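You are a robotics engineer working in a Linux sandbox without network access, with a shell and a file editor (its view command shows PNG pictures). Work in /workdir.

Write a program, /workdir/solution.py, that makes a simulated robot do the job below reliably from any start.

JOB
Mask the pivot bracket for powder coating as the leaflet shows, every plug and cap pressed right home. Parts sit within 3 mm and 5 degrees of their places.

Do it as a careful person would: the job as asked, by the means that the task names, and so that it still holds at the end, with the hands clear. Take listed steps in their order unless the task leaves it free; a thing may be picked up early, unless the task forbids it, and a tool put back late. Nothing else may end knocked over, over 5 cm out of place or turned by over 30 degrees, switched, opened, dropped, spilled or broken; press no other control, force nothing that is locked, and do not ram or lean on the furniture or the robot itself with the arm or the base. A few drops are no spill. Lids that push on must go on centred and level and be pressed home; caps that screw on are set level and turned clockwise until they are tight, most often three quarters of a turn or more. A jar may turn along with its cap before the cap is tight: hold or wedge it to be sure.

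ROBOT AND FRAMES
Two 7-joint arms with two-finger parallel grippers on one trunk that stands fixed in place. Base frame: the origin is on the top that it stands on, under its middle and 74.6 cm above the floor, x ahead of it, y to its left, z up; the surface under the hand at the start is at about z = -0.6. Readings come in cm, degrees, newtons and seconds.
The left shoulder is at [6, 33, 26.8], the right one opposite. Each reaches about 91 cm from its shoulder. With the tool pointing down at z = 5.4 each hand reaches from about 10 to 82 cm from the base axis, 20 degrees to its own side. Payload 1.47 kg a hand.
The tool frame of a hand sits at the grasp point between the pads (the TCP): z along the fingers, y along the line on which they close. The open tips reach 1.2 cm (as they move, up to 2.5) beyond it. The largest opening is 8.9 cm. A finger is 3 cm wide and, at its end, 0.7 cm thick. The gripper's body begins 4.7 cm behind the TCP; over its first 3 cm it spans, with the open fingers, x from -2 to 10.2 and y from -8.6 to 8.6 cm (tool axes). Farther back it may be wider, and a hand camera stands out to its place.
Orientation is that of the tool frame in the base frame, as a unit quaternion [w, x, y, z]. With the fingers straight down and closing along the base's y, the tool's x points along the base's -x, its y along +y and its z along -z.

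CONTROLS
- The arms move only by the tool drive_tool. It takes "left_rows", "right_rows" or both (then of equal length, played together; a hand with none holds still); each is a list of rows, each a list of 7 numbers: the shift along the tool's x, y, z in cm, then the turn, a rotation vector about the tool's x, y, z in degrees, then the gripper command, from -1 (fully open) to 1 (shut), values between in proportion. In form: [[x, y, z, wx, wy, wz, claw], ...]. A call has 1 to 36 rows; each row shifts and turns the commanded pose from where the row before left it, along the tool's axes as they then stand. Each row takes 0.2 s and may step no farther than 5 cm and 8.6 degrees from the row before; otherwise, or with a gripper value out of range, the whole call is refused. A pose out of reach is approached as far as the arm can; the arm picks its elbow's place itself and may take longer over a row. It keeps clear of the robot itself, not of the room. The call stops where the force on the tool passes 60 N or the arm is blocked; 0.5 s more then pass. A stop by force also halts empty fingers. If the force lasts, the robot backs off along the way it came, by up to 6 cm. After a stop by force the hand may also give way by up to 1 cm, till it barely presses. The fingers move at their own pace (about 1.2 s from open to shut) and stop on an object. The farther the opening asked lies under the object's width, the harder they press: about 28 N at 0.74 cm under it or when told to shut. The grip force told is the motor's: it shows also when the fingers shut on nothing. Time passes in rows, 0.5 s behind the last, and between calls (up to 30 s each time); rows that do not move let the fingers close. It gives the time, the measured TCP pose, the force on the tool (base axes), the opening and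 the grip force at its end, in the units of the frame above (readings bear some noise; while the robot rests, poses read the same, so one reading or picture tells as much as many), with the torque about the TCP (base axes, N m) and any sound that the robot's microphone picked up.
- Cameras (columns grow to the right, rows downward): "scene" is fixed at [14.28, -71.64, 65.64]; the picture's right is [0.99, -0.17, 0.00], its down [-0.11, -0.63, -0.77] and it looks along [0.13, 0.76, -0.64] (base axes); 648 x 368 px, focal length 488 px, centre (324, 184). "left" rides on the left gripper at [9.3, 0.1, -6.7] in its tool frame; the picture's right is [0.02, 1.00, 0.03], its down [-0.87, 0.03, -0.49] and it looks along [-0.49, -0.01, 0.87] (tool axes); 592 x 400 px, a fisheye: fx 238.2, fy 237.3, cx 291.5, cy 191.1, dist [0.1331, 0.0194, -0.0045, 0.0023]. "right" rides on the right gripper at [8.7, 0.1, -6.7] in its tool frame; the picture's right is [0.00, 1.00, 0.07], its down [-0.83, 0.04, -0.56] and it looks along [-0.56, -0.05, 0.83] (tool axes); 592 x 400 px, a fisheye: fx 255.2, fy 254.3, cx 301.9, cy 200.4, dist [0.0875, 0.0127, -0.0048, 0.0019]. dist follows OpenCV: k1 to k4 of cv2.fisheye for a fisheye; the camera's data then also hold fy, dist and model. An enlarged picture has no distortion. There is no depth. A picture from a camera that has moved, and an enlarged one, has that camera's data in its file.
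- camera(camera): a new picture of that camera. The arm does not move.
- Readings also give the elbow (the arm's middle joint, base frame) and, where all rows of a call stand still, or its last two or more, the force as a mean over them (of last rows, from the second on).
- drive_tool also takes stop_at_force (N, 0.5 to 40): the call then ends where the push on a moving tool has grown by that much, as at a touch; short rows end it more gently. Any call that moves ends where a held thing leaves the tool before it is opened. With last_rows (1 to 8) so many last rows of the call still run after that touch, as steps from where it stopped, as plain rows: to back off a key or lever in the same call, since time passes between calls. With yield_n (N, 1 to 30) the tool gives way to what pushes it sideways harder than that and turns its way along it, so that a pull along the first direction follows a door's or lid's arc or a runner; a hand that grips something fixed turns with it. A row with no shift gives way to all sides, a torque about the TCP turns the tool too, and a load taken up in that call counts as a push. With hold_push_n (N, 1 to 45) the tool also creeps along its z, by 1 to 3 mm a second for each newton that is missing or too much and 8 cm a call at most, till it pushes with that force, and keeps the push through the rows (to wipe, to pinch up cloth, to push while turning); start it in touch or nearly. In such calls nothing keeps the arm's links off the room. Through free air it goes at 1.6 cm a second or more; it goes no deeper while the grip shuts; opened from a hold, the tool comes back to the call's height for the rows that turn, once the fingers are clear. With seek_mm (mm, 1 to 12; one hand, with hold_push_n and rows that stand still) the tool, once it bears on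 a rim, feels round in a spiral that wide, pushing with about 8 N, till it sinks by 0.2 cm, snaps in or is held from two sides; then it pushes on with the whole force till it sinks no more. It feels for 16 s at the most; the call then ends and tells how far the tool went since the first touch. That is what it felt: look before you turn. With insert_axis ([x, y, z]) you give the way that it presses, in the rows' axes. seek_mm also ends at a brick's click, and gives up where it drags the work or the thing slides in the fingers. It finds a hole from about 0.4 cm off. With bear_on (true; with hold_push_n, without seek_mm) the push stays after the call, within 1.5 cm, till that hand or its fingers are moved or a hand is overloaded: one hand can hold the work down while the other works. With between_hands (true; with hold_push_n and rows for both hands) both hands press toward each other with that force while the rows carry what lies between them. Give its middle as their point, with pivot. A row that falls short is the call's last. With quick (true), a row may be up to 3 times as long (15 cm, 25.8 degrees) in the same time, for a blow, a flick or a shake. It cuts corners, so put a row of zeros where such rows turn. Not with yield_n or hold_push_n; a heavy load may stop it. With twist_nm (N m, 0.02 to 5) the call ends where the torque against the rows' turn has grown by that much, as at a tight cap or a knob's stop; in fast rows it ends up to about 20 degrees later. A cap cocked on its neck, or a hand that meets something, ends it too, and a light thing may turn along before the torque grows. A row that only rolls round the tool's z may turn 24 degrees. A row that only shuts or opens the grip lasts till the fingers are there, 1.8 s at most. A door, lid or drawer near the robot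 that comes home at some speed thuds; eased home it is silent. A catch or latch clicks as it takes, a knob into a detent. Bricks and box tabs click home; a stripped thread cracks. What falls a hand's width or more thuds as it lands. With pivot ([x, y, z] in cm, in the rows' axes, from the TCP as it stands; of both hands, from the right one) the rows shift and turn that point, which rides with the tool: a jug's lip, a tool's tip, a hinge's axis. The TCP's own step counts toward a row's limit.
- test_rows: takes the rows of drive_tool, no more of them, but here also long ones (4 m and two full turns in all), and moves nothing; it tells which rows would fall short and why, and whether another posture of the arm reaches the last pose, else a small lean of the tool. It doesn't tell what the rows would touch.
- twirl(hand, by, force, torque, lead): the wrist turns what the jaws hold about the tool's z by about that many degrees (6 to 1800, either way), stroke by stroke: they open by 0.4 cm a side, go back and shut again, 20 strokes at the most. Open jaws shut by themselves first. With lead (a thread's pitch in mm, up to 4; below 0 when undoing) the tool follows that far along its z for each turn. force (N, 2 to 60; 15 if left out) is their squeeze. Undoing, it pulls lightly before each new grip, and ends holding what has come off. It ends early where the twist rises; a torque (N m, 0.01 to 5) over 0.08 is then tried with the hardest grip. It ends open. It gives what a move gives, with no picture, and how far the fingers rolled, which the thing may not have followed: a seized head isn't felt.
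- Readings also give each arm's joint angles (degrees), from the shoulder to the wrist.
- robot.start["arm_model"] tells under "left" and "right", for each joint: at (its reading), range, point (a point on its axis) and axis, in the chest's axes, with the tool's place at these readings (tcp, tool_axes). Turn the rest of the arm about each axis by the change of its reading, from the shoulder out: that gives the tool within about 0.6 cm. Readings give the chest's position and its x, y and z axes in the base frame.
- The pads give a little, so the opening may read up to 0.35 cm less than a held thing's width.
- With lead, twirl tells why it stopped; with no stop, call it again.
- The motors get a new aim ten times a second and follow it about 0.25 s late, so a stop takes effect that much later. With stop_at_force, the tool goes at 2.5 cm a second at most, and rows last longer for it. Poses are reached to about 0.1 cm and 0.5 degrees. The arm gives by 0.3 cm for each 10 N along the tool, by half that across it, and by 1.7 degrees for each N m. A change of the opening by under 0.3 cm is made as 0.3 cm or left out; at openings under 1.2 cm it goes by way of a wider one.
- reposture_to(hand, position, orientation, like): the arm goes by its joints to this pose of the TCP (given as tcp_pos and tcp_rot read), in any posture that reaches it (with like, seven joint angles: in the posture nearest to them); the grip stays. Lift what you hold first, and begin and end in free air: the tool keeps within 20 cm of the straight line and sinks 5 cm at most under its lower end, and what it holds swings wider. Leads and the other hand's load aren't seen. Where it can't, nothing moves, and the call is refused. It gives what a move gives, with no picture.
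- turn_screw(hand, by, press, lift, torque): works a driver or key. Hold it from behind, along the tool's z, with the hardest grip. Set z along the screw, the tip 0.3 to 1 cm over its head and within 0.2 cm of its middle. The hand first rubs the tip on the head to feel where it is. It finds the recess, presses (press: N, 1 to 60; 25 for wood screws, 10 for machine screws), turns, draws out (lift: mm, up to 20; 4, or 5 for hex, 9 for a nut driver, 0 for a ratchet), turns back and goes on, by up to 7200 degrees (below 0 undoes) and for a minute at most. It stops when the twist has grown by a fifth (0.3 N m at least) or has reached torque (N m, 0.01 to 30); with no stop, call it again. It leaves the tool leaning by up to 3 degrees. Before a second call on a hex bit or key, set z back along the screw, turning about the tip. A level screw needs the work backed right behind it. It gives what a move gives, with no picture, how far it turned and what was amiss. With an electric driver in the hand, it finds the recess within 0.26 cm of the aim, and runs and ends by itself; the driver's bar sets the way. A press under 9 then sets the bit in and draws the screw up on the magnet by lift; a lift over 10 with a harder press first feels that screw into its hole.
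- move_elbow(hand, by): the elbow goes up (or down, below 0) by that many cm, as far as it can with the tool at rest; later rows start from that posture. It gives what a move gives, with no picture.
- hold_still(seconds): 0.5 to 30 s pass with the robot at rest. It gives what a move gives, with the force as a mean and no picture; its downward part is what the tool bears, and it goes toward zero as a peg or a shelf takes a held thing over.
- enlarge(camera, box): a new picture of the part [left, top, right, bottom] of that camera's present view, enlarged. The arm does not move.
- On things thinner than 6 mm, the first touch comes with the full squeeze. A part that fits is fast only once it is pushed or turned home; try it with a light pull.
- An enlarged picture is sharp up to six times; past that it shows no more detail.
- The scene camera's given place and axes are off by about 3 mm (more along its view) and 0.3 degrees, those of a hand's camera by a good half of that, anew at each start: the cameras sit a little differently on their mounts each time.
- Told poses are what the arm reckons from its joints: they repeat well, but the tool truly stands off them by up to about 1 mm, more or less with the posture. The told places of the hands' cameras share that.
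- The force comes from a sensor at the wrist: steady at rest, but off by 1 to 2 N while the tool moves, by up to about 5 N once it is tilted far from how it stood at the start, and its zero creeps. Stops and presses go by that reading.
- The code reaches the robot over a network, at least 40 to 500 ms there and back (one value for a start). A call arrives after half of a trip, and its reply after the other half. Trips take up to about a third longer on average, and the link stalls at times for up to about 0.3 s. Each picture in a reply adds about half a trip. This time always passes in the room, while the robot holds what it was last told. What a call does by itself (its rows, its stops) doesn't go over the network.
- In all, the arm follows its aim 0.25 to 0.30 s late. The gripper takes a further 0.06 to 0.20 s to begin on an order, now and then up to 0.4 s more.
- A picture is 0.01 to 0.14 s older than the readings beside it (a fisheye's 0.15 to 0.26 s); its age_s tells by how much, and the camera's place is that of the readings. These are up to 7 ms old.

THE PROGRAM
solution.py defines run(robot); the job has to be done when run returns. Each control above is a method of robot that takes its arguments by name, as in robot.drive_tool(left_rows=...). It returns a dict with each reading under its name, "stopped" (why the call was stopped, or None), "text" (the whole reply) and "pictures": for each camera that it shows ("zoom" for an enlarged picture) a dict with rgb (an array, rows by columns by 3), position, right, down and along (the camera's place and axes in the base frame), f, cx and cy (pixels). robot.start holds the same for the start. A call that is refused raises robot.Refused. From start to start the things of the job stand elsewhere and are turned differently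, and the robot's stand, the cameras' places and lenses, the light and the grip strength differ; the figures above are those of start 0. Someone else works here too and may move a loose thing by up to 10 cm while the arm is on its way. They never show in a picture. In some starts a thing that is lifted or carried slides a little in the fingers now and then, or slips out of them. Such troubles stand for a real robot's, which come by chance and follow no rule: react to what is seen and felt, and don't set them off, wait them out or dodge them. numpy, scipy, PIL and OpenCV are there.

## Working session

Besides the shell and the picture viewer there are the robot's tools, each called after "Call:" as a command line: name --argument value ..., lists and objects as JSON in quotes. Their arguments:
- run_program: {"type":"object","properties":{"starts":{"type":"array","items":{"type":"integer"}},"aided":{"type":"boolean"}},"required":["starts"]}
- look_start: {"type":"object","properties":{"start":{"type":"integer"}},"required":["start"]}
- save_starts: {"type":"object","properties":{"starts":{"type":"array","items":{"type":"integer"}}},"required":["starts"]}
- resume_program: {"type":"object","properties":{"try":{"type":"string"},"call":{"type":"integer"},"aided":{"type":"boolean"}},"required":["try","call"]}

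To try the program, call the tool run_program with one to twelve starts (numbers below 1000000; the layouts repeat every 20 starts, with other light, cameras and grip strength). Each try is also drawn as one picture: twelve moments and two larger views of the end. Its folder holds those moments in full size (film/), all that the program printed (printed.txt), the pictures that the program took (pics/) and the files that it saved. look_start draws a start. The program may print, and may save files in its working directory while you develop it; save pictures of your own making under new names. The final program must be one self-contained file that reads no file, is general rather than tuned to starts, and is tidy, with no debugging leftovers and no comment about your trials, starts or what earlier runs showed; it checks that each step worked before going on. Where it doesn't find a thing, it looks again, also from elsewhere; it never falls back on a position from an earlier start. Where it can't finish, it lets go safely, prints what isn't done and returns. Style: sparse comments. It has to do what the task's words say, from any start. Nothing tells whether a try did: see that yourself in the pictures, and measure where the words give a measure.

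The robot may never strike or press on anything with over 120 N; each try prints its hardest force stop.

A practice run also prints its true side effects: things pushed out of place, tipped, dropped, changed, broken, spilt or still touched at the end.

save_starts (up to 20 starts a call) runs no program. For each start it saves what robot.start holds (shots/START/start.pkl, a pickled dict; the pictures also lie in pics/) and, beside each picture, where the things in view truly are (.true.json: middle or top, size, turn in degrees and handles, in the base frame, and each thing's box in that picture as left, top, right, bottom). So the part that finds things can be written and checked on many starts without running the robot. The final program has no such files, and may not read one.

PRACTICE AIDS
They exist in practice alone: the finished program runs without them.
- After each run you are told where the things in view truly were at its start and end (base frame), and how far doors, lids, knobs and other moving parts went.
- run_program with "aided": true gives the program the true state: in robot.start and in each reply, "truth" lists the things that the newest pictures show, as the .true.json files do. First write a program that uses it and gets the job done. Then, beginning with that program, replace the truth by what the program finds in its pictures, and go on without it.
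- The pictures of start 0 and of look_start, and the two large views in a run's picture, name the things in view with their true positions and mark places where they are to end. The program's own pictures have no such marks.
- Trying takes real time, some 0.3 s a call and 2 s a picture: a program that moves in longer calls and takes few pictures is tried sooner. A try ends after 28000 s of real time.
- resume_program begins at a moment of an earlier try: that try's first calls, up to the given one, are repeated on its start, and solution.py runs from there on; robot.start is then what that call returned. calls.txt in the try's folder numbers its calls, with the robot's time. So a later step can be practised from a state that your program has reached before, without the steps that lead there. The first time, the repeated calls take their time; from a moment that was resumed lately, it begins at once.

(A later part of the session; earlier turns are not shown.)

View /workdir/runs/002_start3/pics/000_scene.png

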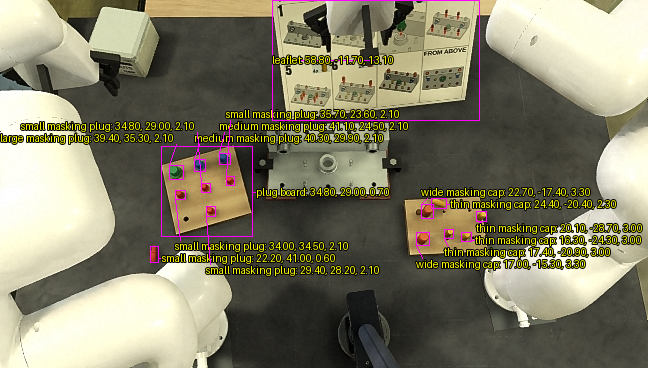

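```bash
cd /workdir && cat > solution.py <<'EOF'
import numpy as np, pickle
from scipy.spatial.transform import Rotation as Rot
def rot(q): return Rot.from_quat([q[1],q[2],q[3],q[0]]).as_matrix()
def go(robot,st,hand,p,R,g=-1):
    p0=np.array(st[hand+'_tcp_pos']);R0=rot(st[hand+'_tcp_rot'])
    rv=Rot.from_matrix(R0.T@R).as_rotvec()
    n=int(max(np.linalg.norm(p-p0)/4.5,np.degrees(np.linalg.norm(rv))/8,1))+1
    rows=[];Rc=R0
    for i in range(n):
        rows.append([*(Rc.T@(p-p0)/n),*np.degrees(rv/n),g]);Rc=Rc@Rot.from_rotvec(rv/n).as_matrix()
    r=robot.drive_tool(**{hand+'_rows':[[float(x) for x in w] for w in rows]})
    print(r['text'], r['pictures'].keys())
    return r
def run(robot):
    st=robot.start
    D=np.diag([-1.,1,-1])
    R=Rot.from_euler('y',-25,degrees=True).as_matrix()@D
    st=go(robot,st,'right',np.array([42.,-12,33]),R)
    r=robot.camera(camera='right')
    print(r.keys())
    for b in ([150,20,450,220],[150,60,300,160],[300,60,450,160],[150,140,300,240],[300,140,450,240]):
        r=robot.enlarge(camera='right',box=b)
        print(r['text'],{k:(v if k!='rgb' else v.shape) for k,v in r['pictures']['zoom'].items()})
    r=robot.enlarge(camera='scene',box=[250,110,410,205])
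    print(r['text'],{k:(v if k!='rgb' else v.shape) for k,v in r['pictures']['zoom'].items()})
    st=go(robot,st,'right',np.array([33.,-3,20]),D)
    r=robot.camera(camera='right')
    r=robot.enlarge(camera='right',box=[150,50,450,250])
    print(r.get('truth'))
EOF
```

```text
(no output)
```

Call:
run_program --starts '[3]' --aided true

```text
start 3: the program ran to its end; ended at 4 s after 11 calls; force stops 0; side effects: none; picture: runs/003_start3/film.png
truly, at the start (base frame, cm): medium masking plug middle [40.3, 29.9, 2.1], turned -18.0 degrees; medium masking plug middle [41.1, 24.5, 2.1], turned 53.0 degrees; large masking plug middle [39.4, 35.3, 2.1], turned -121.0 degrees; small masking plug middle [34.0, 34.5, 2.1], turned 45.0 degrees; small masking plug middle [34.8, 29.0, 2.1], turned -150.0 degrees; small masking plug middle [35.7, 23.6, 2.1], turned 113.0 degrees; small masking plug middle [22.2, 41.0, 0.6], turned 110.0 degrees; small masking plug middle [29.4, 28.2, 2.1], turned 40.0 degrees; thin masking cap middle [24.4, -20.4, 2.3], turned -122.0 degrees; thin masking cap middle [20.1, -28.7, 3.0], turned 52.0 degrees; thin masking cap middle [17.4, -20.9, 3.0], turned -88.0 degrees; thin masking cap middle [16.3, -24.3, 3.0], turned 35.0 degrees; wide masking cap middle [22.7, -17.4, 3.3], turned 46.0 degrees; wide masking cap middle [17.0, -15.3, 3.3], turned 0.0 degrees; leaflet middle [58.8, -11.7, 13.1], turned -91.0 degrees; plug board middle [34.8, 29.0, 0.7], turned -81.0 degrees
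truly, at the end (base frame, cm): medium masking plug middle [40.3, 29.9, 2.1], turned -18.0 degrees; medium masking plug middle [41.1, 24.5, 2.1], turned 53.0 degrees; large masking plug middle [39.4, 35.3, 2.1], turned -121.0 degrees; small masking plug middle [34.0, 34.5, 2.1], turned 45.0 degrees; small masking plug middle [34.8, 29.0, 2.1], turned -150.0 degrees; small masking plug middle [35.7, 23.6, 2.1], turned 113.0 degrees; small masking plug middle [22.2, 41.0, 0.6], turned 110.0 degrees; small masking plug middle [29.4, 28.2, 2.1], turned 40.0 degrees; thin masking cap middle [24.4, -20.4, 2.3], turned -122.0 degrees; thin masking cap middle [20.1, -28.7, 3.0], turned 52.0 degrees; thin masking cap middle [17.4, -20.9, 3.0], turned -88.0 degrees; thin masking cap middle [16.3, -24.3, 3.0], turned 35.0 degrees; wide masking cap middle [22.7, -17.4, 3.3], turned 46.0 degrees; wide masking cap middle [17.0, -15.3, 3.3], turned 0.0 degrees; leaflet middle [58.8, -11.7, 13.1], turned -91.0 degrees; peg board middle [19.5, -21.0, 1.2], turned -96.0 degrees
_gripper_width: 8.88
right_grasp_force: 0.0
right_joint angles: [34.9, -10.7, 12.8, 133.0, 2.5, 57.7, -133.7]
right_elbow: [5.01, -32.3, 56.49]
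right joints allow a turn about the tool's z of: [350.0, -40.0]
chest position: [-0.01, 0.01, 26.8]
chest axes: [[1.0, 0.0, 0.0], [0.0, 1.0, 0.0], [0.0, 0.0, 1.0]] dict_keys([])
[{'name': 'medium masking plug', 'centre': [40.3, 29.9, 2.1], 'size': [2.3, 2.3, 3.4], 'yaw': -18.0, 'tilt': 0, 'foot_top_z': [0.4, 3.8]}, {'name': 'medium masking plug', 'centre': [41.1, 24.5, 2.1], 'size': [2.3, 2.3, 3.4], 'yaw': 53.0, 'tilt': 0, 'foot_top_z': [0.4, 3.8]}, {'name': 'large masking plug', 'centre': [39.4, 35.3, 2.1], 'size': [3.0, 3.0, 3.4], 'yaw': -121.0, 'tilt': 0, 'foot_top_z': [0.4, 3.8]}, {'name': 'small masking plug', 'centre': [34.0, 34.5, 2.1], 'size': [1.7, 1.7, 3.4], 'yaw': 45.0, 'tilt': 0, 'foot_top_z': [0.4, 3.8]}, {'name': 'small masking plug', 'centre': [34.8, 29.0, 2.1], 'size': [1.7, 1.7, 3.4], 'yaw': -150.0, 'tilt': 0, 'foot_top_z': [0.4, 3.8]}, {'name': 'small masking plug', 'centre': [35.7, 23.6, 2.1], 'size': [1.7, 1.7, 3.4], 'yaw': 113.0, 'tilt': 0, 'foot_top_z': [0.4, 3.8]}, {'name': 'small masking plug', 'centre': [22.2, 41.0, 0.6], 'size': [1.7, 1.7, 3.4], 'yaw': 110.0, 'tilt': 96, 'foot_top_z': [-0.5, 1.8]}, {'name': 'small masking plug', 'centre': [29.4, 28.2, 2.1], 'size': [1.7, 1.7, 3.4], 'yaw': 40.0, 'tilt': 0, 'foot_top_z': [0.4, 3.8]}, {'name': 'thin masking cap', 'centre': [24.4, -20.4, 2.3], 'size': [1.3, 1.3, 2.8], 'yaw': -122.0, 'tilt': 90, 'foot_top_z': [1.6, 3.0]}, {'name': 'thin masking cap', 'centre': [20.1, -28.7, 3.0], 'size': [1.3, 1.3, 2.8], 'yaw': 52.0, 'tilt': 0, 'foot_top_z': [1.6, 4.4]}, {'name': 'thin masking cap', 'centre': [17.4, -20.9, 3.0], 'size': [1.3, 1.3, 2.8], 'yaw': -88.0, 'tilt': 0, 'foot_top_z': [1.6, 4.4]}, {'name': 'thin masking cap', 'centre': [16.3, -24.3, 3.0], 'size': [1.3, 1.3, 2.8], 'yaw': 35.0, 'tilt': 0, 'foot_top_z':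 [1.6, 4.4]}, {'name': 'wide masking cap', 'centre': [22.7, -17.4, 3.3], 'size': [1.9, 1.9, 3.4], 'yaw': 46.0, 'tilt': 0, 'foot_top_z': [1.6, 5.0]}, {'name': 'wide masking cap', 'centre': [17.0, -15.3, 3.3], 'size': [1.9, 1.9, 3.4], 'yaw': 0.0, 'tilt': 0, 'foot_top_z': [1.6, 5.0]}, {'name': 'leaflet', 'centre': [58.8, -11.7, 13.1], 'size': [42.0, 19.3, 26.5], 'yaw': -91.0, 'tilt': 0, 'foot_top_z': [-0.2, 26.4]}, {'name': 'peg board', 'centre': [19.5, -21.0, 1.2], 'size': [16.4, 12.0, 2.8], 'yaw': -96.0, 'tilt': 0, 'foot_top_z': [-0.2, 2.6]}]
```

```bash
cd /workdir && ls runs/003_start3 runs/003_start3/pics runs/003_start3/film; head -c 2600 runs/003_start3/printed.txt; cat runs/003_start3/calls.txt | cut -c1-200
```

```text
runs/003_start3:
calls.txt
film
film.png
pics
printed.txt
solution.py

runs/003_start3/film:
00_0s.png
01_0s.png
02_0s.png
03_0s.png
04_0s.png
05_0s.png
06_4s.png
07_4s.png
08_4s.png
09_4s.png
10_4s.png
11_4s.png

runs/003_start3/pics:
000_left.json
000_left.png
000_right.json
000_right.png
000_scene.json
000_scene.png
002_right.json
002_right.png
003_zoom.json
003_zoom.png
004_zoom.json
004_zoom.png
005_zoom.json
005_zoom.png
006_zoom.json
006_zoom.png
007_zoom.json
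007_zoom.png
008_zoom.json
008_zoom.png
010_right.json
010_right.png
011_zoom.json
011_zoom.png
clock: 1.6
left_tcp_pos: [42.77, 41.29, 33.97]
left_tcp_rot: [-0.001, -0.001, 1.0, 0.0]
left_ft_force: [0.2, -0.1, -0.2]
left_ft_torque: [0.01, 0.03, 0.0]
left_gripper_width: 8.88
left_grasp_force: 0.0
left_joint angles: [-38.0, -21.2, 20.6, 118.1, 7.4, 82.0, 160.3]
left_elbow: [2.4, 27.82, 55.91]
right_tcp_pos: [41.96, -12.04, 33.02]
right_tcp_rot: [0.217, 0.0, 0.976, 0.0]
right_ft_force: [0.5, -0.5, 0.8]
right_ft_torque: [0.06, 0.14, 0.01]
right_gripper_width: 8.88
right_grasp_force: 0.1
right_joint angles: [26.9, -28.6, 8.3, 134.5, -12.6, 53.6, -139.4]
right_elbow: [-2.8, -36.58, 54.99]
right joints allow a turn about the tool's z of: [360.0, -40.0]
chest position: [-0.01, 0.01, 26.8]
chest axes: [[1.0, -0.0001, 0.0], [0.0001, 1.0, 0.0], [0.0, 0.0, 1.0]] dict_keys([])
dict_keys(['stopped', 'text', 'taken', 'truth', 'pictures'])
1.56 times; it has an f, cx and cy of its own {'position': array([ 30.69, -12.17,  35.49]), 'right': array([-0.0289,  0.9975, -0.0632]), 'down': array([0.6101, 0.0677, 0.7895]), 'along': array([ 0.7918, -0.0157, -0.6106]), 'f': 372.0, 'cx': 260.2, 'cy': 454.4, 'age_s': 0.207, 'rgb': (592, 592, 3)}
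3.41 times; it has an f, cx and cy of its own {'position': array([ 30.7 , -12.16,  35.5 ]), 'right': array([-0.0289,  0.9975, -0.0633]), 'down': array([0.6104, 0.0677, 0.7892]), 'along': array([ 0.7915, -0.0158, -0.6109]), 'f': 813.4, 'cx': 537.3, 'cy': 632.9, 'age_s': 0.214, 'rgb': (592, 592, 3)}
3.20 times; it has an f, cx and cy of its own {'position': array([ 30.7 , -12.16,  35.5 ]), 'right': array([-0.0289,  0.9975, -0.0633]), 'down': array([0.6105, 0.0677, 0.7891]), 'along': array([ 0.7915, -0.0159, -0.611 ]), 'f': 762.8, 'cx': -47.9, 'cy': 622.5, 'age_s': 0.22, 'rgb': (592, 592, 3)}
3.65 times; it has an f, cx and cy of its own {'position': array([ 30.7 , -12.16,  35.5 ]), 'right': array([-0.0288,  0.9975, -0.0633]), 'down': array([0.6106, 0.0676, 0.7891]), 'along': array([ 0.7914, -0.0159, -0.6111]), 'f': 869.4, 'cx': 537.0, 'cy': 324.2, 'age_s': 0.217, 'rgb': (592, 592, 3)}
3.45 times; it has an f, cx and cy of its own {'position': array([ 30.71, -12.15,  35.5 ]), 'right': array([-0.0288,  0.9975, -0.0633]), 'down': array([0.6107, 0.0677, 0.789 ]), 'along': array([ 0.7913, -0.0159, -0.6112]), 'f': 822.5, 'cx': -51.3, 'cy': 323.7, 'age_s': 0.191, 'rgb': (592, 592, 3)}
3.87 times; it has an f, cx and cy of its own {'position': array([ -3.46,   8.66, 106.6 ]), 'right': array([-0.1423, -0.9898,  0.    ]), 'down': array([-0.9366,  0.1347, -0.3235]), 'along': array([ 0.3202, -0.046 , -0.9462]), 'f': 1958.3, 'cx': 300.8, 'cy': 286.71 1.6 s drive_tool
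2 1.6 s camera
3 1.8 s enlarge
4 1.9 s enlarge
5 2.1 s enlarge
6 2.2 s enlarge
7 2.3 s enlarge
8 2.5 s enlarge
9 4.1 s drive_tool
10 4.2 s camera
11 4.4 s enlarge
```

```bash
cd /workdir && cat > dev/mont.py <<'EOF'
import sys, numpy as np
from PIL import Image
def mont(out, files, cols, flip=False, size=None):
    ims=[Image.open(f).convert('RGB') if isinstance(f,str) else Image.fromarray(f) for f in files]
    if flip: ims=[i.rotate(180) for i in ims]
    if size: ims=[i.resize((size,int(size*i.height/i.width)),Image.LANCZOS) for i in ims]
    w=max(i.width for i in ims);h=max(i.height for i in ims)
    rows=(len(ims)+cols-1)//cols
    M=Image.new('RGB',(w*cols,h*rows))
    for k,i in enumerate(ims): M.paste(i,((k%cols)*w,(k//cols)*h))
    M.save(out)
if __name__=='__main__':
    a=sys.argv[1:]
    flip='-f' in a
    size=[int(x[2:]) for x in a if x.startswith('-s')]
    a=[x for x in a if not x.startswith('-')]
    mont(a[0],a[2:],int(a[1]),flip,size[0] if size else None)
EOF
P=runs/003_start3/pics; python3 dev/mont.py dev/a.png 3 -f $P/003_zoom.png $P/006_zoom.png $P/007_zoom.png $P/008_zoom.png $P/010_right.png $P/011_zoom.png
```

```text
(no output)
```

View /workdir/dev/a.png

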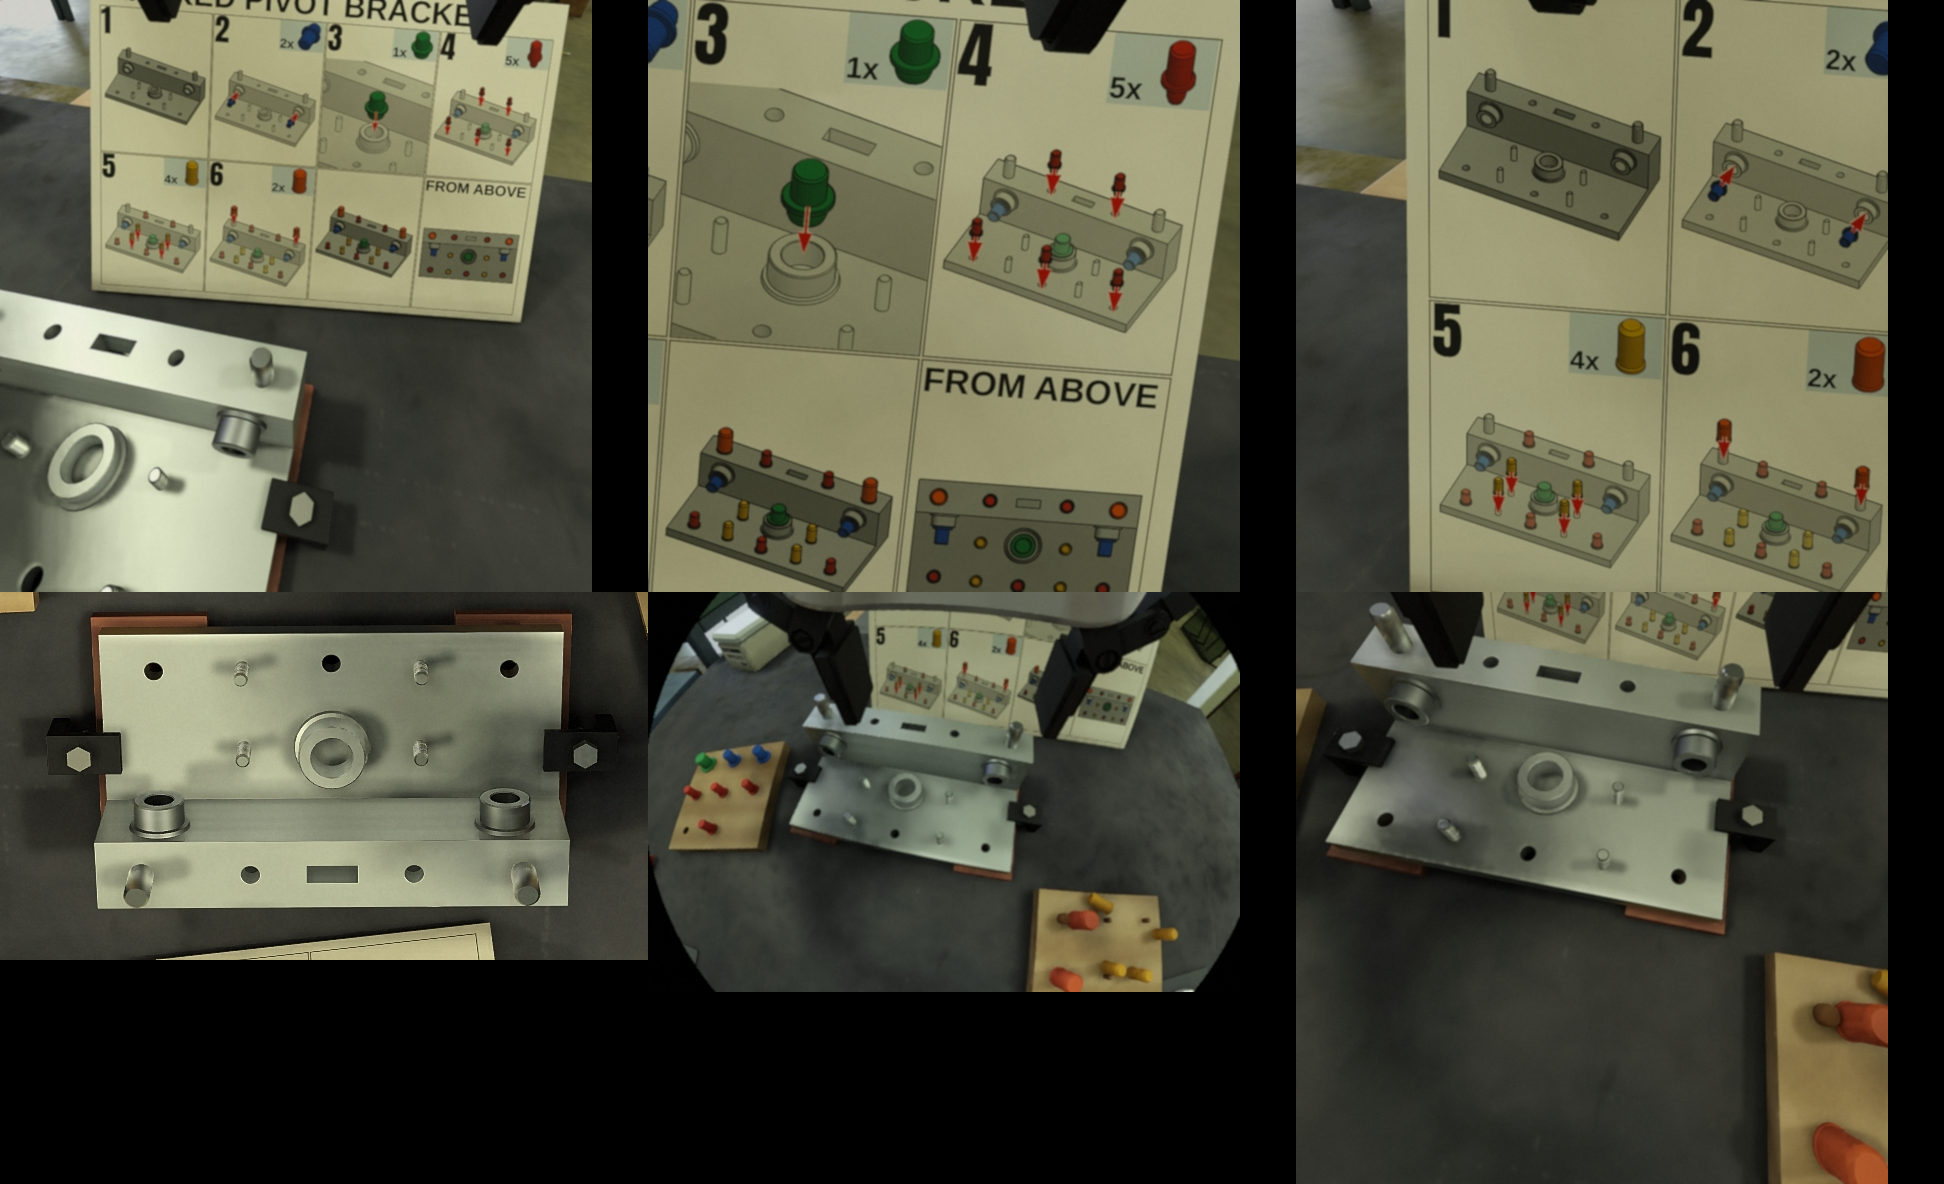

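```bash
cd /workdir && cat > dev/base0.py <<'EOF'
import numpy as np, pickle, cv2
from scipy.spatial.transform import Rotation as Rot
def rot(q): return Rot.from_quat([q[1],q[2],q[3],q[0]]).as_matrix()
def Rz(a): return Rot.from_euler('z',a,degrees=True).as_matrix()
def Ry(a): return Rot.from_euler('y',a,degrees=True).as_matrix()
def Rx(a): return Rot.from_euler('x',a,degrees=True).as_matrix()
D=np.diag([-1.,1,-1])
def project(c,P):
    Q=(np.asarray(P,float)-c['position'])@np.array([c['right'],c['down'],c['along']]).T
    if c.get('model')=='fisheye':
        r=np.hypot(Q[...,0],Q[...,1])+1e-9;t=np.arctan2(r,Q[...,2]);k=c['dist']
        s=t*(1+k[0]*t**2+k[1]*t**4+k[2]*t**6+k[3]*t**8)/r
    else: s=1/Q[...,2]
    return np.stack([c['cx']+c['f']*s*Q[...,0],c['cy']+c.get('fy',c['f'])*s*Q[...,1]],-1)
class B:
    def __init__(s,robot):
        s.r=robot;s.st=robot.start;s.g={'left':-1,'right':-1};s.log=[];s.mount={}
        for h in ('left','right'):
            c=robot.start['pictures'][h];p,R=s.pose(h)
            s.mount[h]={k:R.T@(c[k]-(p if k=='position' else 0)) for k in ('position','right','down','along')}
    def pose(s,h): return np.array(s.st[h+'_tcp_pos']),rot(s.st[h+'_tcp_rot'])
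    def cam(s,h):
        c=dict(s.r.start['pictures'][h])
        if h!='scene':
            p,R=s.pose(h)
            for k,v in s.mount[h].items(): c[k]=R@v+(p if k=='position' else 0)
        return c
    def go(s,hand,p,R,g=None,**kw):
        if g is not None: s.g[hand]=g
        g=s.g[hand];p=np.array(p,float)
        p0,R0=s.pose(hand)
        rv=Rot.from_matrix(R0.T@R).as_rotvec()
        n=int(max(np.linalg.norm(p-p0)/4,np.degrees(np.linalg.norm(rv))/8,1))+1
        rows=[];Rc=R0
        for i in range(n):
            rows.append([*(Rc.T@(p-p0)/n),*np.degrees(rv/n),g]);Rc=Rc@Rot.from_rotvec(rv/n).as_matrix()
        rows+=[[0]*6+[g]]*2
        s.st=s.r.drive_tool(**{hand+'_rows':[[float(x) for x in w] for w in rows]},**kw)
        p1,R1=s.pose(hand)
        print(hand,p.round(1),'err',(p1-p).round(2),round(np.degrees(Rot.from_matrix(R1.T@R).magnitude()),2),s.st['stopped'],s.st[hand+'_joint angles'],s.st[hand+'_gripper_width'])
    def zoom(s,h,P,rad,tag=''):
        c=s.cam(h);u=project(c,P);w=max(rad/np.linalg.norm(np.array(P)-c['position'])*c['f'],20)
        H,W=c['rgb'].shape[:2]
        b=[int(max(0,u[0]-w)),int(max(0,u[1]-w)),int(min(W,u[0]+w)),int(min(H,u[1]+w))]
        try: z=s.r.enlarge(camera=h,box=b)['pictures']['zoom']
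        except s.r.Refused as e: print('refused',e);return
        s.log.append(dict(z,tag=tag,hand=h,box=b,st={k:v for k,v in s.st.items() if k.startswith(('left_','right_'))}))
        return z
    def save(s): pickle.dump(s.log,open('log.pkl','wb'))
EOF
cat > dev/exp.py <<'EOF'
def run(robot):
    b=B(robot)
    b.go('left',[35,14,30],Rz(-40)@D)
    b.go('left',[35,16,28],Rx(-55)@Rz(-90)@D)
    for yaw,g in ((0,1),(0,-1),(90,-1),(90,0.4),(90,0.7),(90,1)):
        b.go('right',[35,-14,26],Rz(yaw)@D,g)
        b.st=robot.hold_still(seconds=1.5)
        b.zoom('left',[35,-14,32],14,'grip')
        b.zoom('left',[35,-14,26],5,'grip')
    b.go('left',[35,25,30],Rz(-40)@D)
    C=np.array([39,-2,4.])
    for yaw,d in ((10,[-1,0,14]),(10,[-4,-8,14]),(10,[-4,8,14]),(90,[0,0,14]),(170,[0,0,16])):
        b.go('right',C+d,Rz(yaw)@D,-1)
        b.zoom('right',C,13,'br')
        b.zoom('right',C+[0,7,0],7,'br')
        b.zoom('right',C+[0,-7,0],7,'br')
    b.go('right',[30,-30,20],Rz(90)@D,-1)
    for h,P,yaws in (('left',[46.5,15.1,0.7],(-74,-164)),('left',[39,39.9,.4],(-92,-182)),('left',[54.1,26.9,1.3],(-60,)),('right',[29.1,-30.5,2.4],(112,202,292)),('right',[30.6,-39.5,2.1],(252,162,72))):
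        for yaw in yaws:
            R=Rz(yaw)@D
            b.go(h,np.array(P)+[0,0,13]+R[:,0]*0,R)
            b.zoom(h,P,3,'part')
    b.save()
EOF
cat dev/base0.py dev/exp.py > solution.py
```

```text
(no output)
```

Call:
run_program --starts '[2]' --aided true

```text
start 2: the program ran to its end; ended at 76 s after 70 calls; force stops 0; side effects: none; picture: runs/004_start2/film.png
truly, at the start (base frame, cm): medium masking plug middle [40.8, 27.5, 1.9], turned 128.0 degrees; medium masking plug middle [46.5, 15.1, 0.7], turned 106.0 degrees; large masking plug middle [54.1, 26.9, 1.3], turned -19.0 degrees; small masking plug middle [35.0, 32.7, 1.9], turned 58.0 degrees; small masking plug middle [35.3, 27.2, 1.9], turned -13.0 degrees; small masking plug middle [35.6, 21.7, 1.9], turned -176.0 degrees; small masking plug middle [39.0, 39.9, 0.4], turned 88.0 degrees; small masking plug middle [29.8, 26.8, 1.9], turned 97.0 degrees; thin masking cap middle [26.9, -35.5, 2.1], turned -109.0 degrees; thin masking cap middle [30.6, -39.5, 2.1], turned 162.0 degrees; thin masking cap middle [22.7, -31.2, 2.8], turned 96.0 degrees; thin masking cap middle [20.5, -37.4, 2.1], turned 47.0 degrees; wide masking cap middle [29.1, -30.5, 2.4], turned 22.0 degrees; wide masking cap middle [26.9, -27.1, 3.1], turned -109.0 degrees; leaflet middle [58.0, -14.5, 12.9], turned -100.0 degrees; plug board middle [35.3, 27.2, 0.5], turned -86.0 degrees
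truly, at the end (base frame, cm): medium masking plug middle [40.8, 27.5, 1.9], turned 128.0 degrees; medium masking plug middle [46.5, 15.1, 0.7], turned 106.0 degrees; large masking plug middle [54.1, 26.9, 1.3], turned -19.0 degrees; small masking plug middle [35.0, 32.7, 1.9], turned 58.0 degrees; small masking plug middle [35.3, 27.2, 1.9], turned -13.0 degrees; small masking plug middle [35.6, 21.7, 1.9], turned -176.0 degrees; small masking plug middle [39.0, 39.9, 0.4], turned 88.0 degrees; small masking plug middle [29.8, 26.8, 1.9], turned 97.0 degrees; thin masking cap middle [26.9, -35.5, 2.1], turned -109.0 degrees; thin masking cap middle [30.6, -39.5, 2.1], turned 162.0 degrees; thin masking cap middle [22.7, -31.2, 2.8], turned 96.0 degrees; thin masking cap middle [20.5, -37.4, 2.1], turned 47.0 degrees; wide masking cap middle [29.1, -30.5, 2.4], turned 22.0 degrees; wide masking cap middle [26.9, -27.1, 3.1], turned -109.0 degrees; peg board middle [26.7, -33.3, 1.0], turned -100.0 degrees; plug board middle [35.3, 27.2, 0.5], turned -86.0 degrees
49.0, 127.8, -63.3, 122.6, -175.3] 8.88
right [ 35. -14.  26.] err [ 0.02 -0.02 -0.03] 0.36 None [139.3, -92.0, -48.8, 128.3, -63.5, 122.4, -175.4] 2.68
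right [ 35. -14.  26.] err [-0.01  0.06  0.08] 0.11 None [139.6, -91.6, -48.9, 127.7, -63.1, 122.5, -175.3] 1.36
right [ 35. -14.  26.] err [ 0.03 -0.03 -0.04] 0.11 None [139.5, -91.7, -49.0, 127.8, -63.2, 122.5, -175.4] 0.0
left [35. 25. 30.] err [ 0.05 -0.01 -0.01] 0.42 None [107.3, -77.9, -44.8, 130.7, -48.6, 112.8, -148.6] 8.88
right [38. -2. 18.] err [-0.03  0.03  0.07] 0.33 None [150.0, -81.2, -70.1, 120.2, -71.9, 102.1, -96.4] 8.88
right [ 35. -10.  18.] err [-0.05 -0.01  0.02] 0.19 None [134.9, -85.9, -64.4, 134.5, -68.7, 105.1, -97.0] 8.88
right [35.  6. 18.] err [ 0.08  0.04 -0.02] 0.5 None [164.8, -77.5, -74.2, 111.4, -72.1, 99.7, -90.2] 8.88
right [39. -2. 18.] err [ 0.04 -0.04 -0.02] 0.28 None [154.8, -92.4, -64.8, 118.4, -79.8, 113.0, -175.4] 8.88
right [39. -2. 20.] err [-0.01 -0.11 -2.11] 78.62 None [162.2, -105.2, -56.2, 117.8, -88.3, 126.6, -175.4] 8.88
right [ 30. -30.  20.] err [ 2.5   8.23 -0.39] 0.49 None [132.7, -116.0, -44.8, 143.7, -68.5, 137.2, -175.6] 8.88
left [46.5 15.1 13.7] err [-0.63  0.6   0.7 ] 1.64 None [136.3, -105.8, -62.5, 124.0, -88.3, 121.7, -175.5] 8.88
left [46.5 15.1 13.7] err [-0.62  0.6   0.7 ] 91.57 None [136.3, -105.8, -62.5, 124.0, -88.3, 121.7, -175.5] 8.88
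left [39.  39.9 13.4] err [  6.84 -23.94   1.01] 19.57 None [136.4, -106.9, -61.9, 124.2, -88.8, 122.7, -175.6] 8.88
refused -139 is not a number from 0 to 400
left [39.  39.9 13.4] err [  6.84 -23.95   1.01] 109.57 None [136.4, -106.9, -61.9, 124.2, -88.8, 122.7, -175.6] 8.88
refused -140 is not a number from 0 to 400
left [54.1 26.9 14.3] err [ -8.11 -10.85   0.  ] 11.77 None [136.2, -106.9, -62.0, 124.1, -89.0, 122.6, -175.4] 8.88
right [ 29.1 -30.5  15.4] err [3.33 8.69 4.2 ] 21.68 None [132.6, -115.9, -44.8, 143.7, -68.3, 137.2, -175.5] 8.88
right [ 29.1 -30.5  15.4] err [3.27 8.68 4.26] 111.35 None [132.8, -115.4, -44.9, 143.5, -68.0, 137.3, -175.4] 8.88
right [ 29.1 -30.5  15.4] err [-0.05  0.09 -0.07] 0.21 None [77.1, -90.3, -56.2, 160.8, -57.9, 101.0, -51.3] 8.88
right [ 30.6 -39.5  15.1] err [-0.06 -0.04  0.02] 0.18 None [59.9, -89.8, -59.4, 157.5, -61.2, 100.9, -31.6] 8.88
right [ 30.6 -39.5  15.1] err [ 0.05 -0.04  0.04] 0.17 None [49.7, -73.4, -56.8, 158.9, -53.6, 85.6, 50.2] 8.88
right [ 30.6 -39.5  15.1] err [-0.01  0.01  0.03] 0.28 None [34.7, -57.4, -47.6, 161.4, -41.3, 70.6, 128.4] 8.88
```

```bash
cd /workdir && head -8 runs/004_start2/printed.txt; ls runs/004_start2; python3 -c "
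import pickle,sys
sys.path.insert(0,'dev')
from mont import mont
L=pickle.load(open('runs/004_start2/log.pkl','rb'))
G=[l['rgb'] for l in L if l['tag']=='grip']
mont('dev/a.png',[G[i] for i in (0,1,4,5,8,9)],3)
"
```

```text
left [35. 14. 30.] err [-0.03 -0.04  0.01] 0.33 None [101.7, -46.0, -48.2, 127.5, -32.6, 87.6, -154.8] 8.88
left [35. 16. 28.] err [-0.02 -0.6   0.6 ] 21.05 None [110.4, -115.9, -48.9, 148.1, -65.3, 93.2, -175.2] 8.88
right [ 35. -14.  26.] err [0.   0.02 0.  ] 0.0 None [21.3, -25.5, 10.2, 135.8, 4.7, 69.5, -151.0] 0.0
right [ 35. -14.  26.] err [0.   0.03 0.  ] 0.0 None [21.3, -25.5, 10.2, 135.8, 4.7, 69.5, -151.0] 8.88
right [ 35. -14.  26.] err [ 0.01  0.05 -0.05] 0.2 None [139.7, -91.8, -49.0, 127.8, -63.3, 122.6, -175.3] 8.88
right [ 35. -14.  26.] err [ 0.02 -0.02 -0.03] 0.36 None [139.3, -92.0, -48.8, 128.3, -63.5, 122.4, -175.4] 2.68
right [ 35. -14.  26.] err [-0.01  0.06  0.08] 0.11 None [139.6, -91.6, -48.9, 127.7, -63.1, 122.5, -175.3] 1.36
right [ 35. -14.  26.] err [ 0.03 -0.03 -0.04] 0.11 None [139.5, -91.7, -49.0, 127.8, -63.2, 122.5, -175.4] 0.0
calls.txt
film
film.png
log.pkl
pics
printed.txt
solution.py
```

View /workdir/dev/a.png

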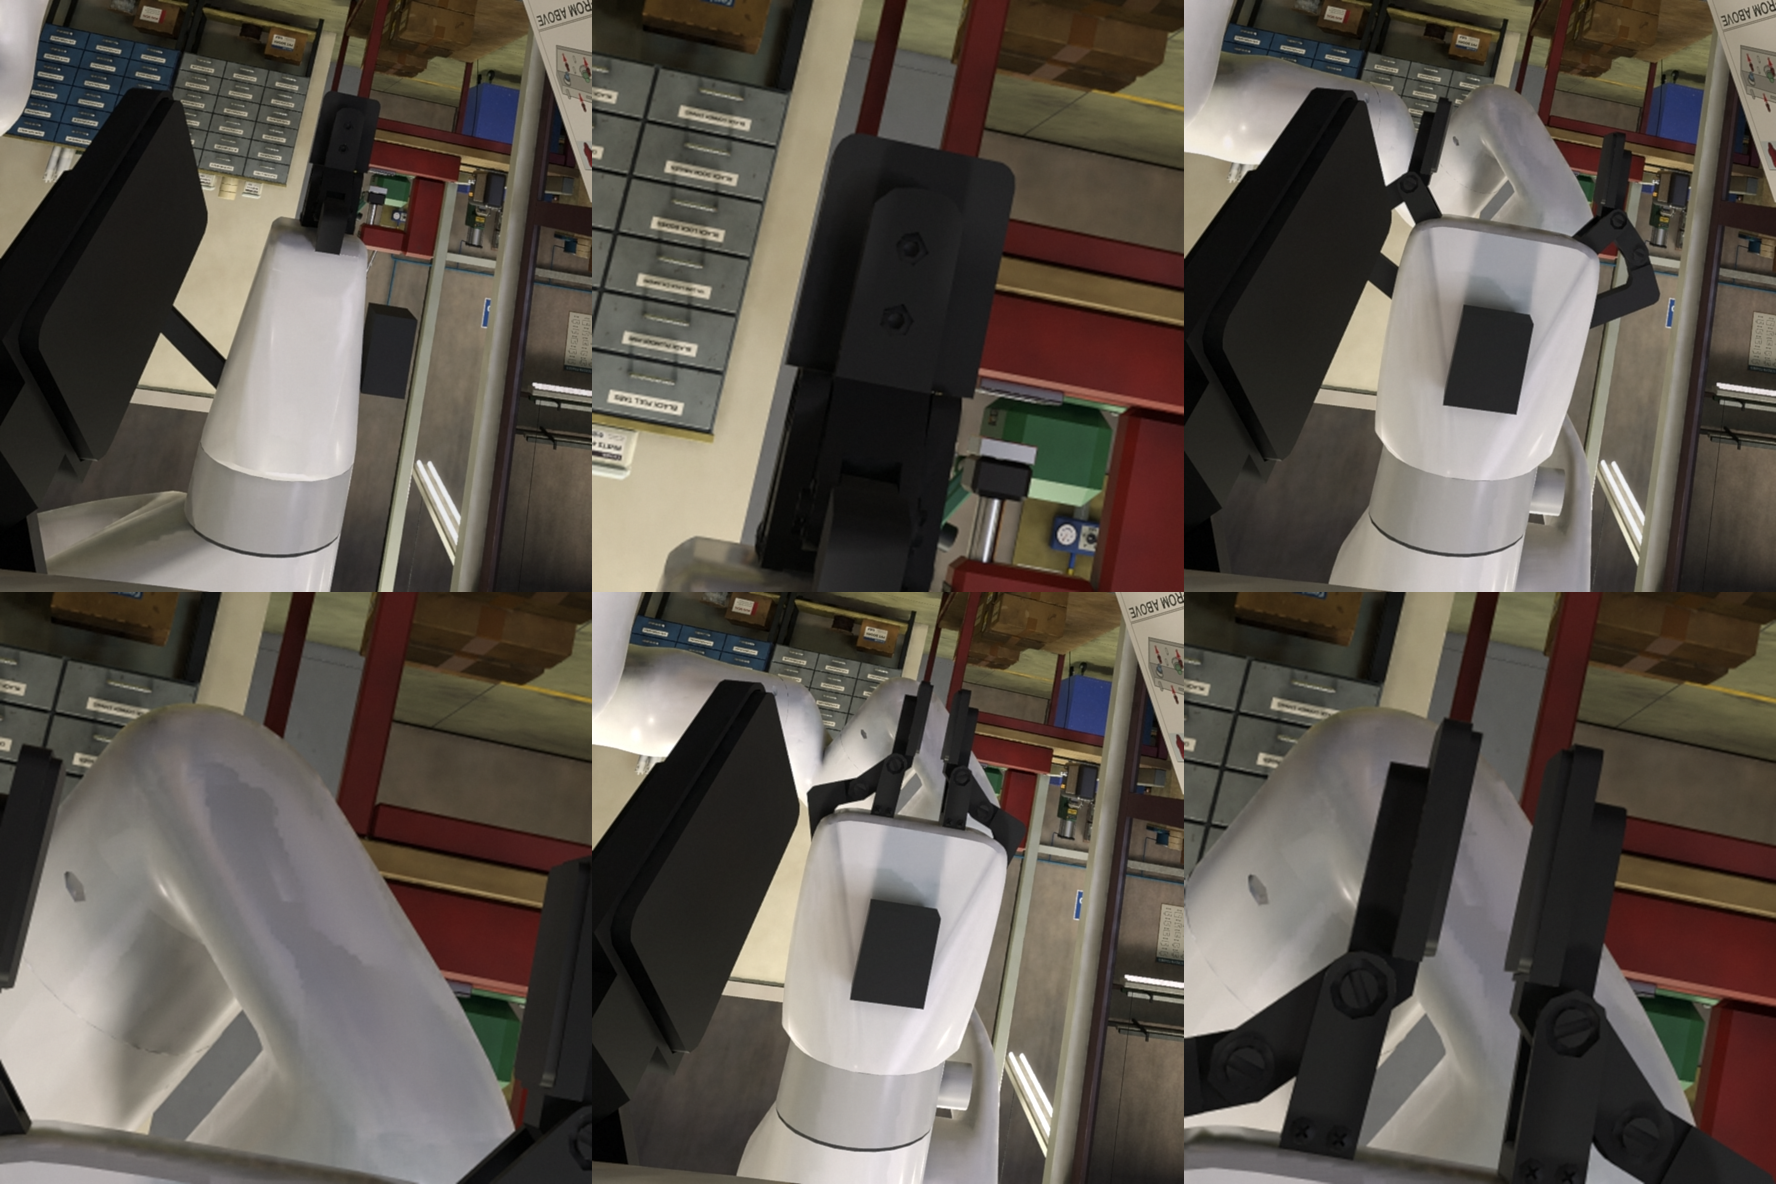

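```bash
cd /workdir && cat > dev/util.py <<'EOF'
import sys,pickle,numpy as np,cv2
sys.path.insert(0,'/workdir/dev')
from base0 import *
from mont import mont
def rect(c,o,ex,ey,xr,yr,res,grid=1):
    xs=np.arange(xr[0],xr[1],1/res);ys=np.arange(yr[0],yr[1],1/res)
    X,Y=np.meshgrid(xs,ys)
    u=project(c,np.array(o)+X[...,None]*np.array(ex)+Y[...,None]*np.array(ey)).astype(np.float32)
    im=cv2.remap(c['rgb'],u[...,0],u[...,1],cv2.INTER_CUBIC)
    if grid:
        ov=im.copy()
        for x in np.arange(np.ceil(xr[0]/grid)*grid,xr[1],grid):
            k=int(round((x-xr[0])*res));ov[:,k:k+1]=(0,255,255);cv2.putText(im,f'{x:g}',(k+1,10),0,.35,(255,255,0))
        for y in np.arange(np.ceil(yr[0]/grid)*grid,yr[1],grid):
            k=int(round((y-yr[0])*res));ov[k:k+1]=(0,255,255);cv2.putText(im,f'{y:g}',(0,k-1),0,.35,(255,255,0))
        im=cv2.addWeighted(im,.75,ov,.25,0)
    return im
EOF
python3 -c "
from dev.util import *
L=pickle.load(open('runs/004_start2/log.pkl','rb'))
G=[l for l in L if l['tag']=='grip']
def tf(l): return np.array(l['st']['right_tcp_pos']),rot(l['st']['right_tcp_rot'])
o=[]
p,R=tf(G[0]);o.append(rect(G[0],p,R[:,0],R[:,2],(-8,12),(-22,4),22,2))
p,R=tf(G[1]);o.append(rect(G[1],p+R[:,1]*.5,R[:,0],R[:,2],(-3,3),(-4,3.5),75))
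p,R=tf(G[9]);o.append(rect(G[9],p-R[:,0]*1,R[:,1],R[:,2],(-4,4),(-5,3.5),66))
Bv=[l['rgb'] for l in L if l['tag']=='br']
o+=[Bv[0],Bv[7],Bv[5]]
mont('dev/a.png',o,3)
"
```

```text
(no output)
```

View /workdir/dev/a.png

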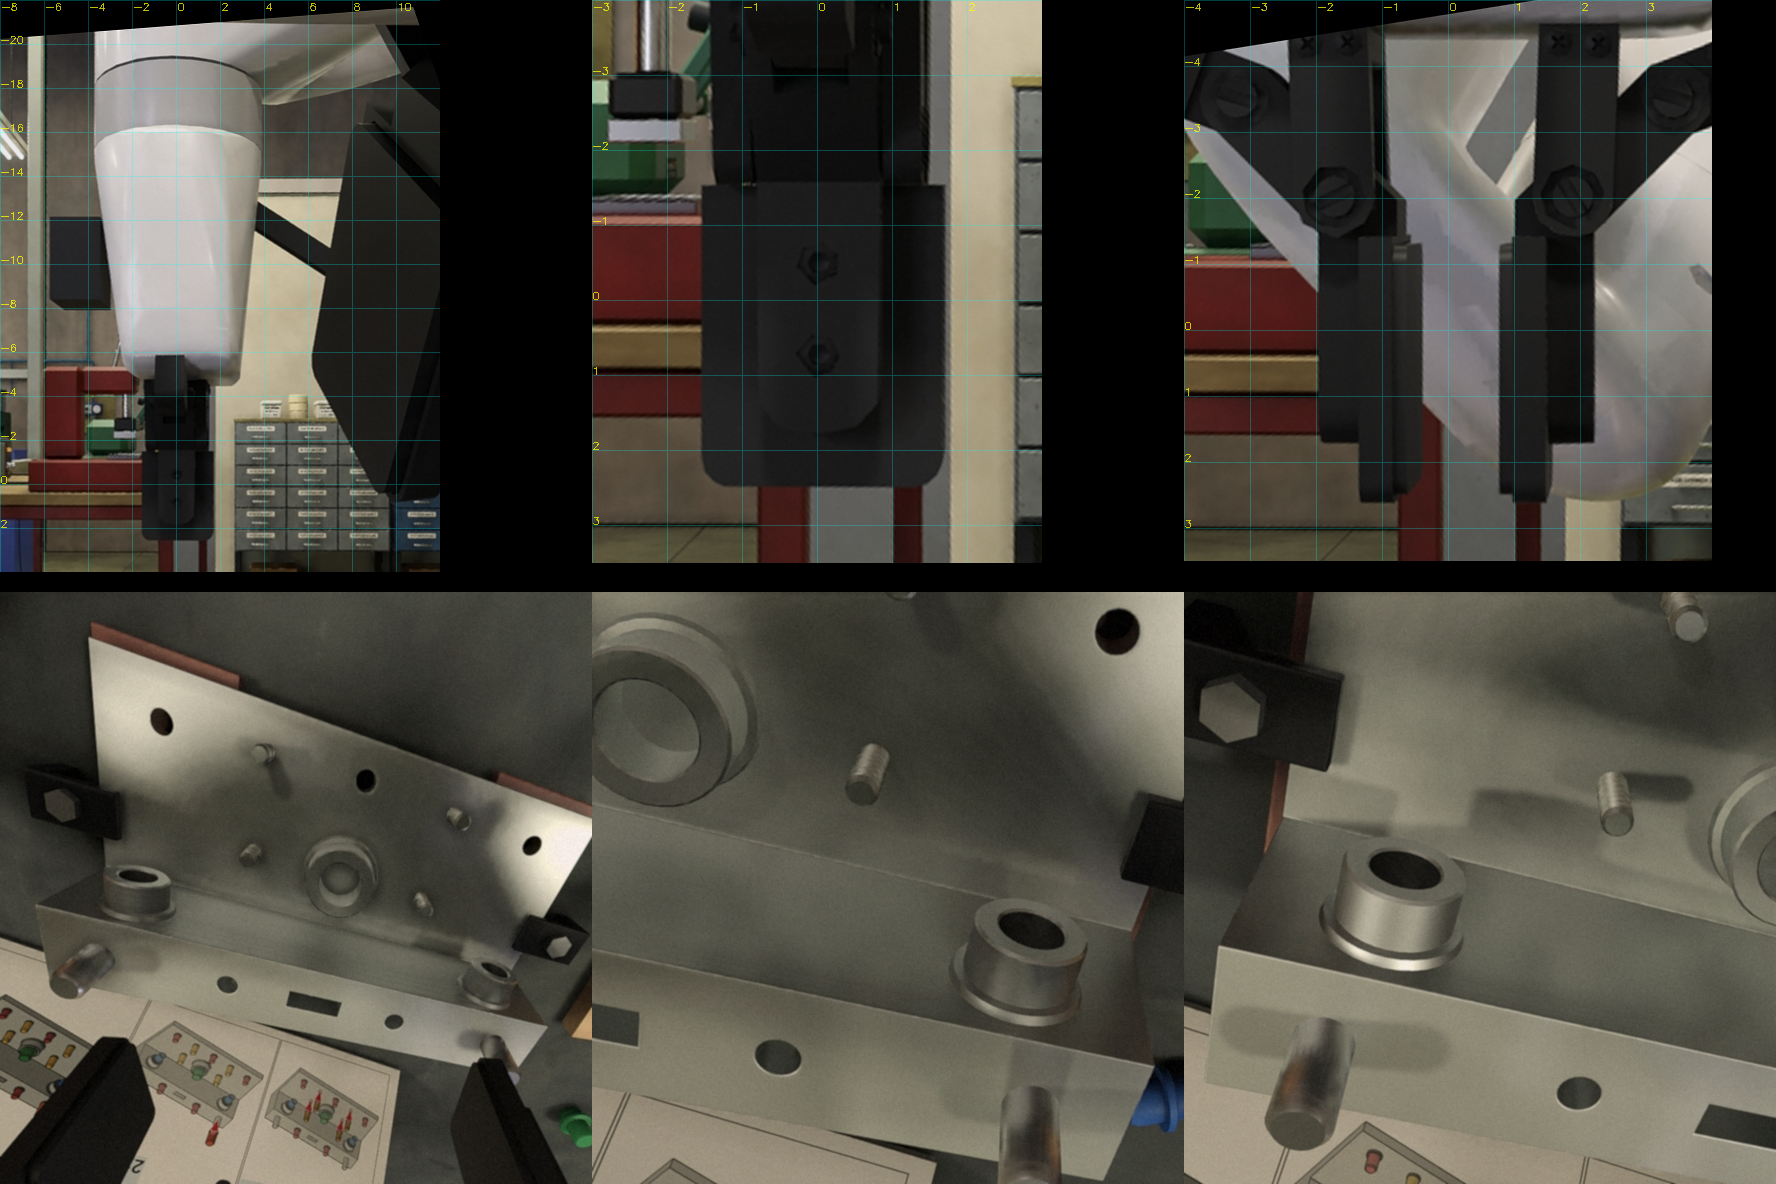

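```bash
cd /workdir && python3 -c "
from dev.util import *
L=pickle.load(open('runs/004_start2/log.pkl','rb'))
Bv=[l['rgb'] for l in L if l['tag']=='br']
mont('dev/a.png',[Bv[3],Bv[6],Bv[9]],3)
"
```

```text
(no output)
```

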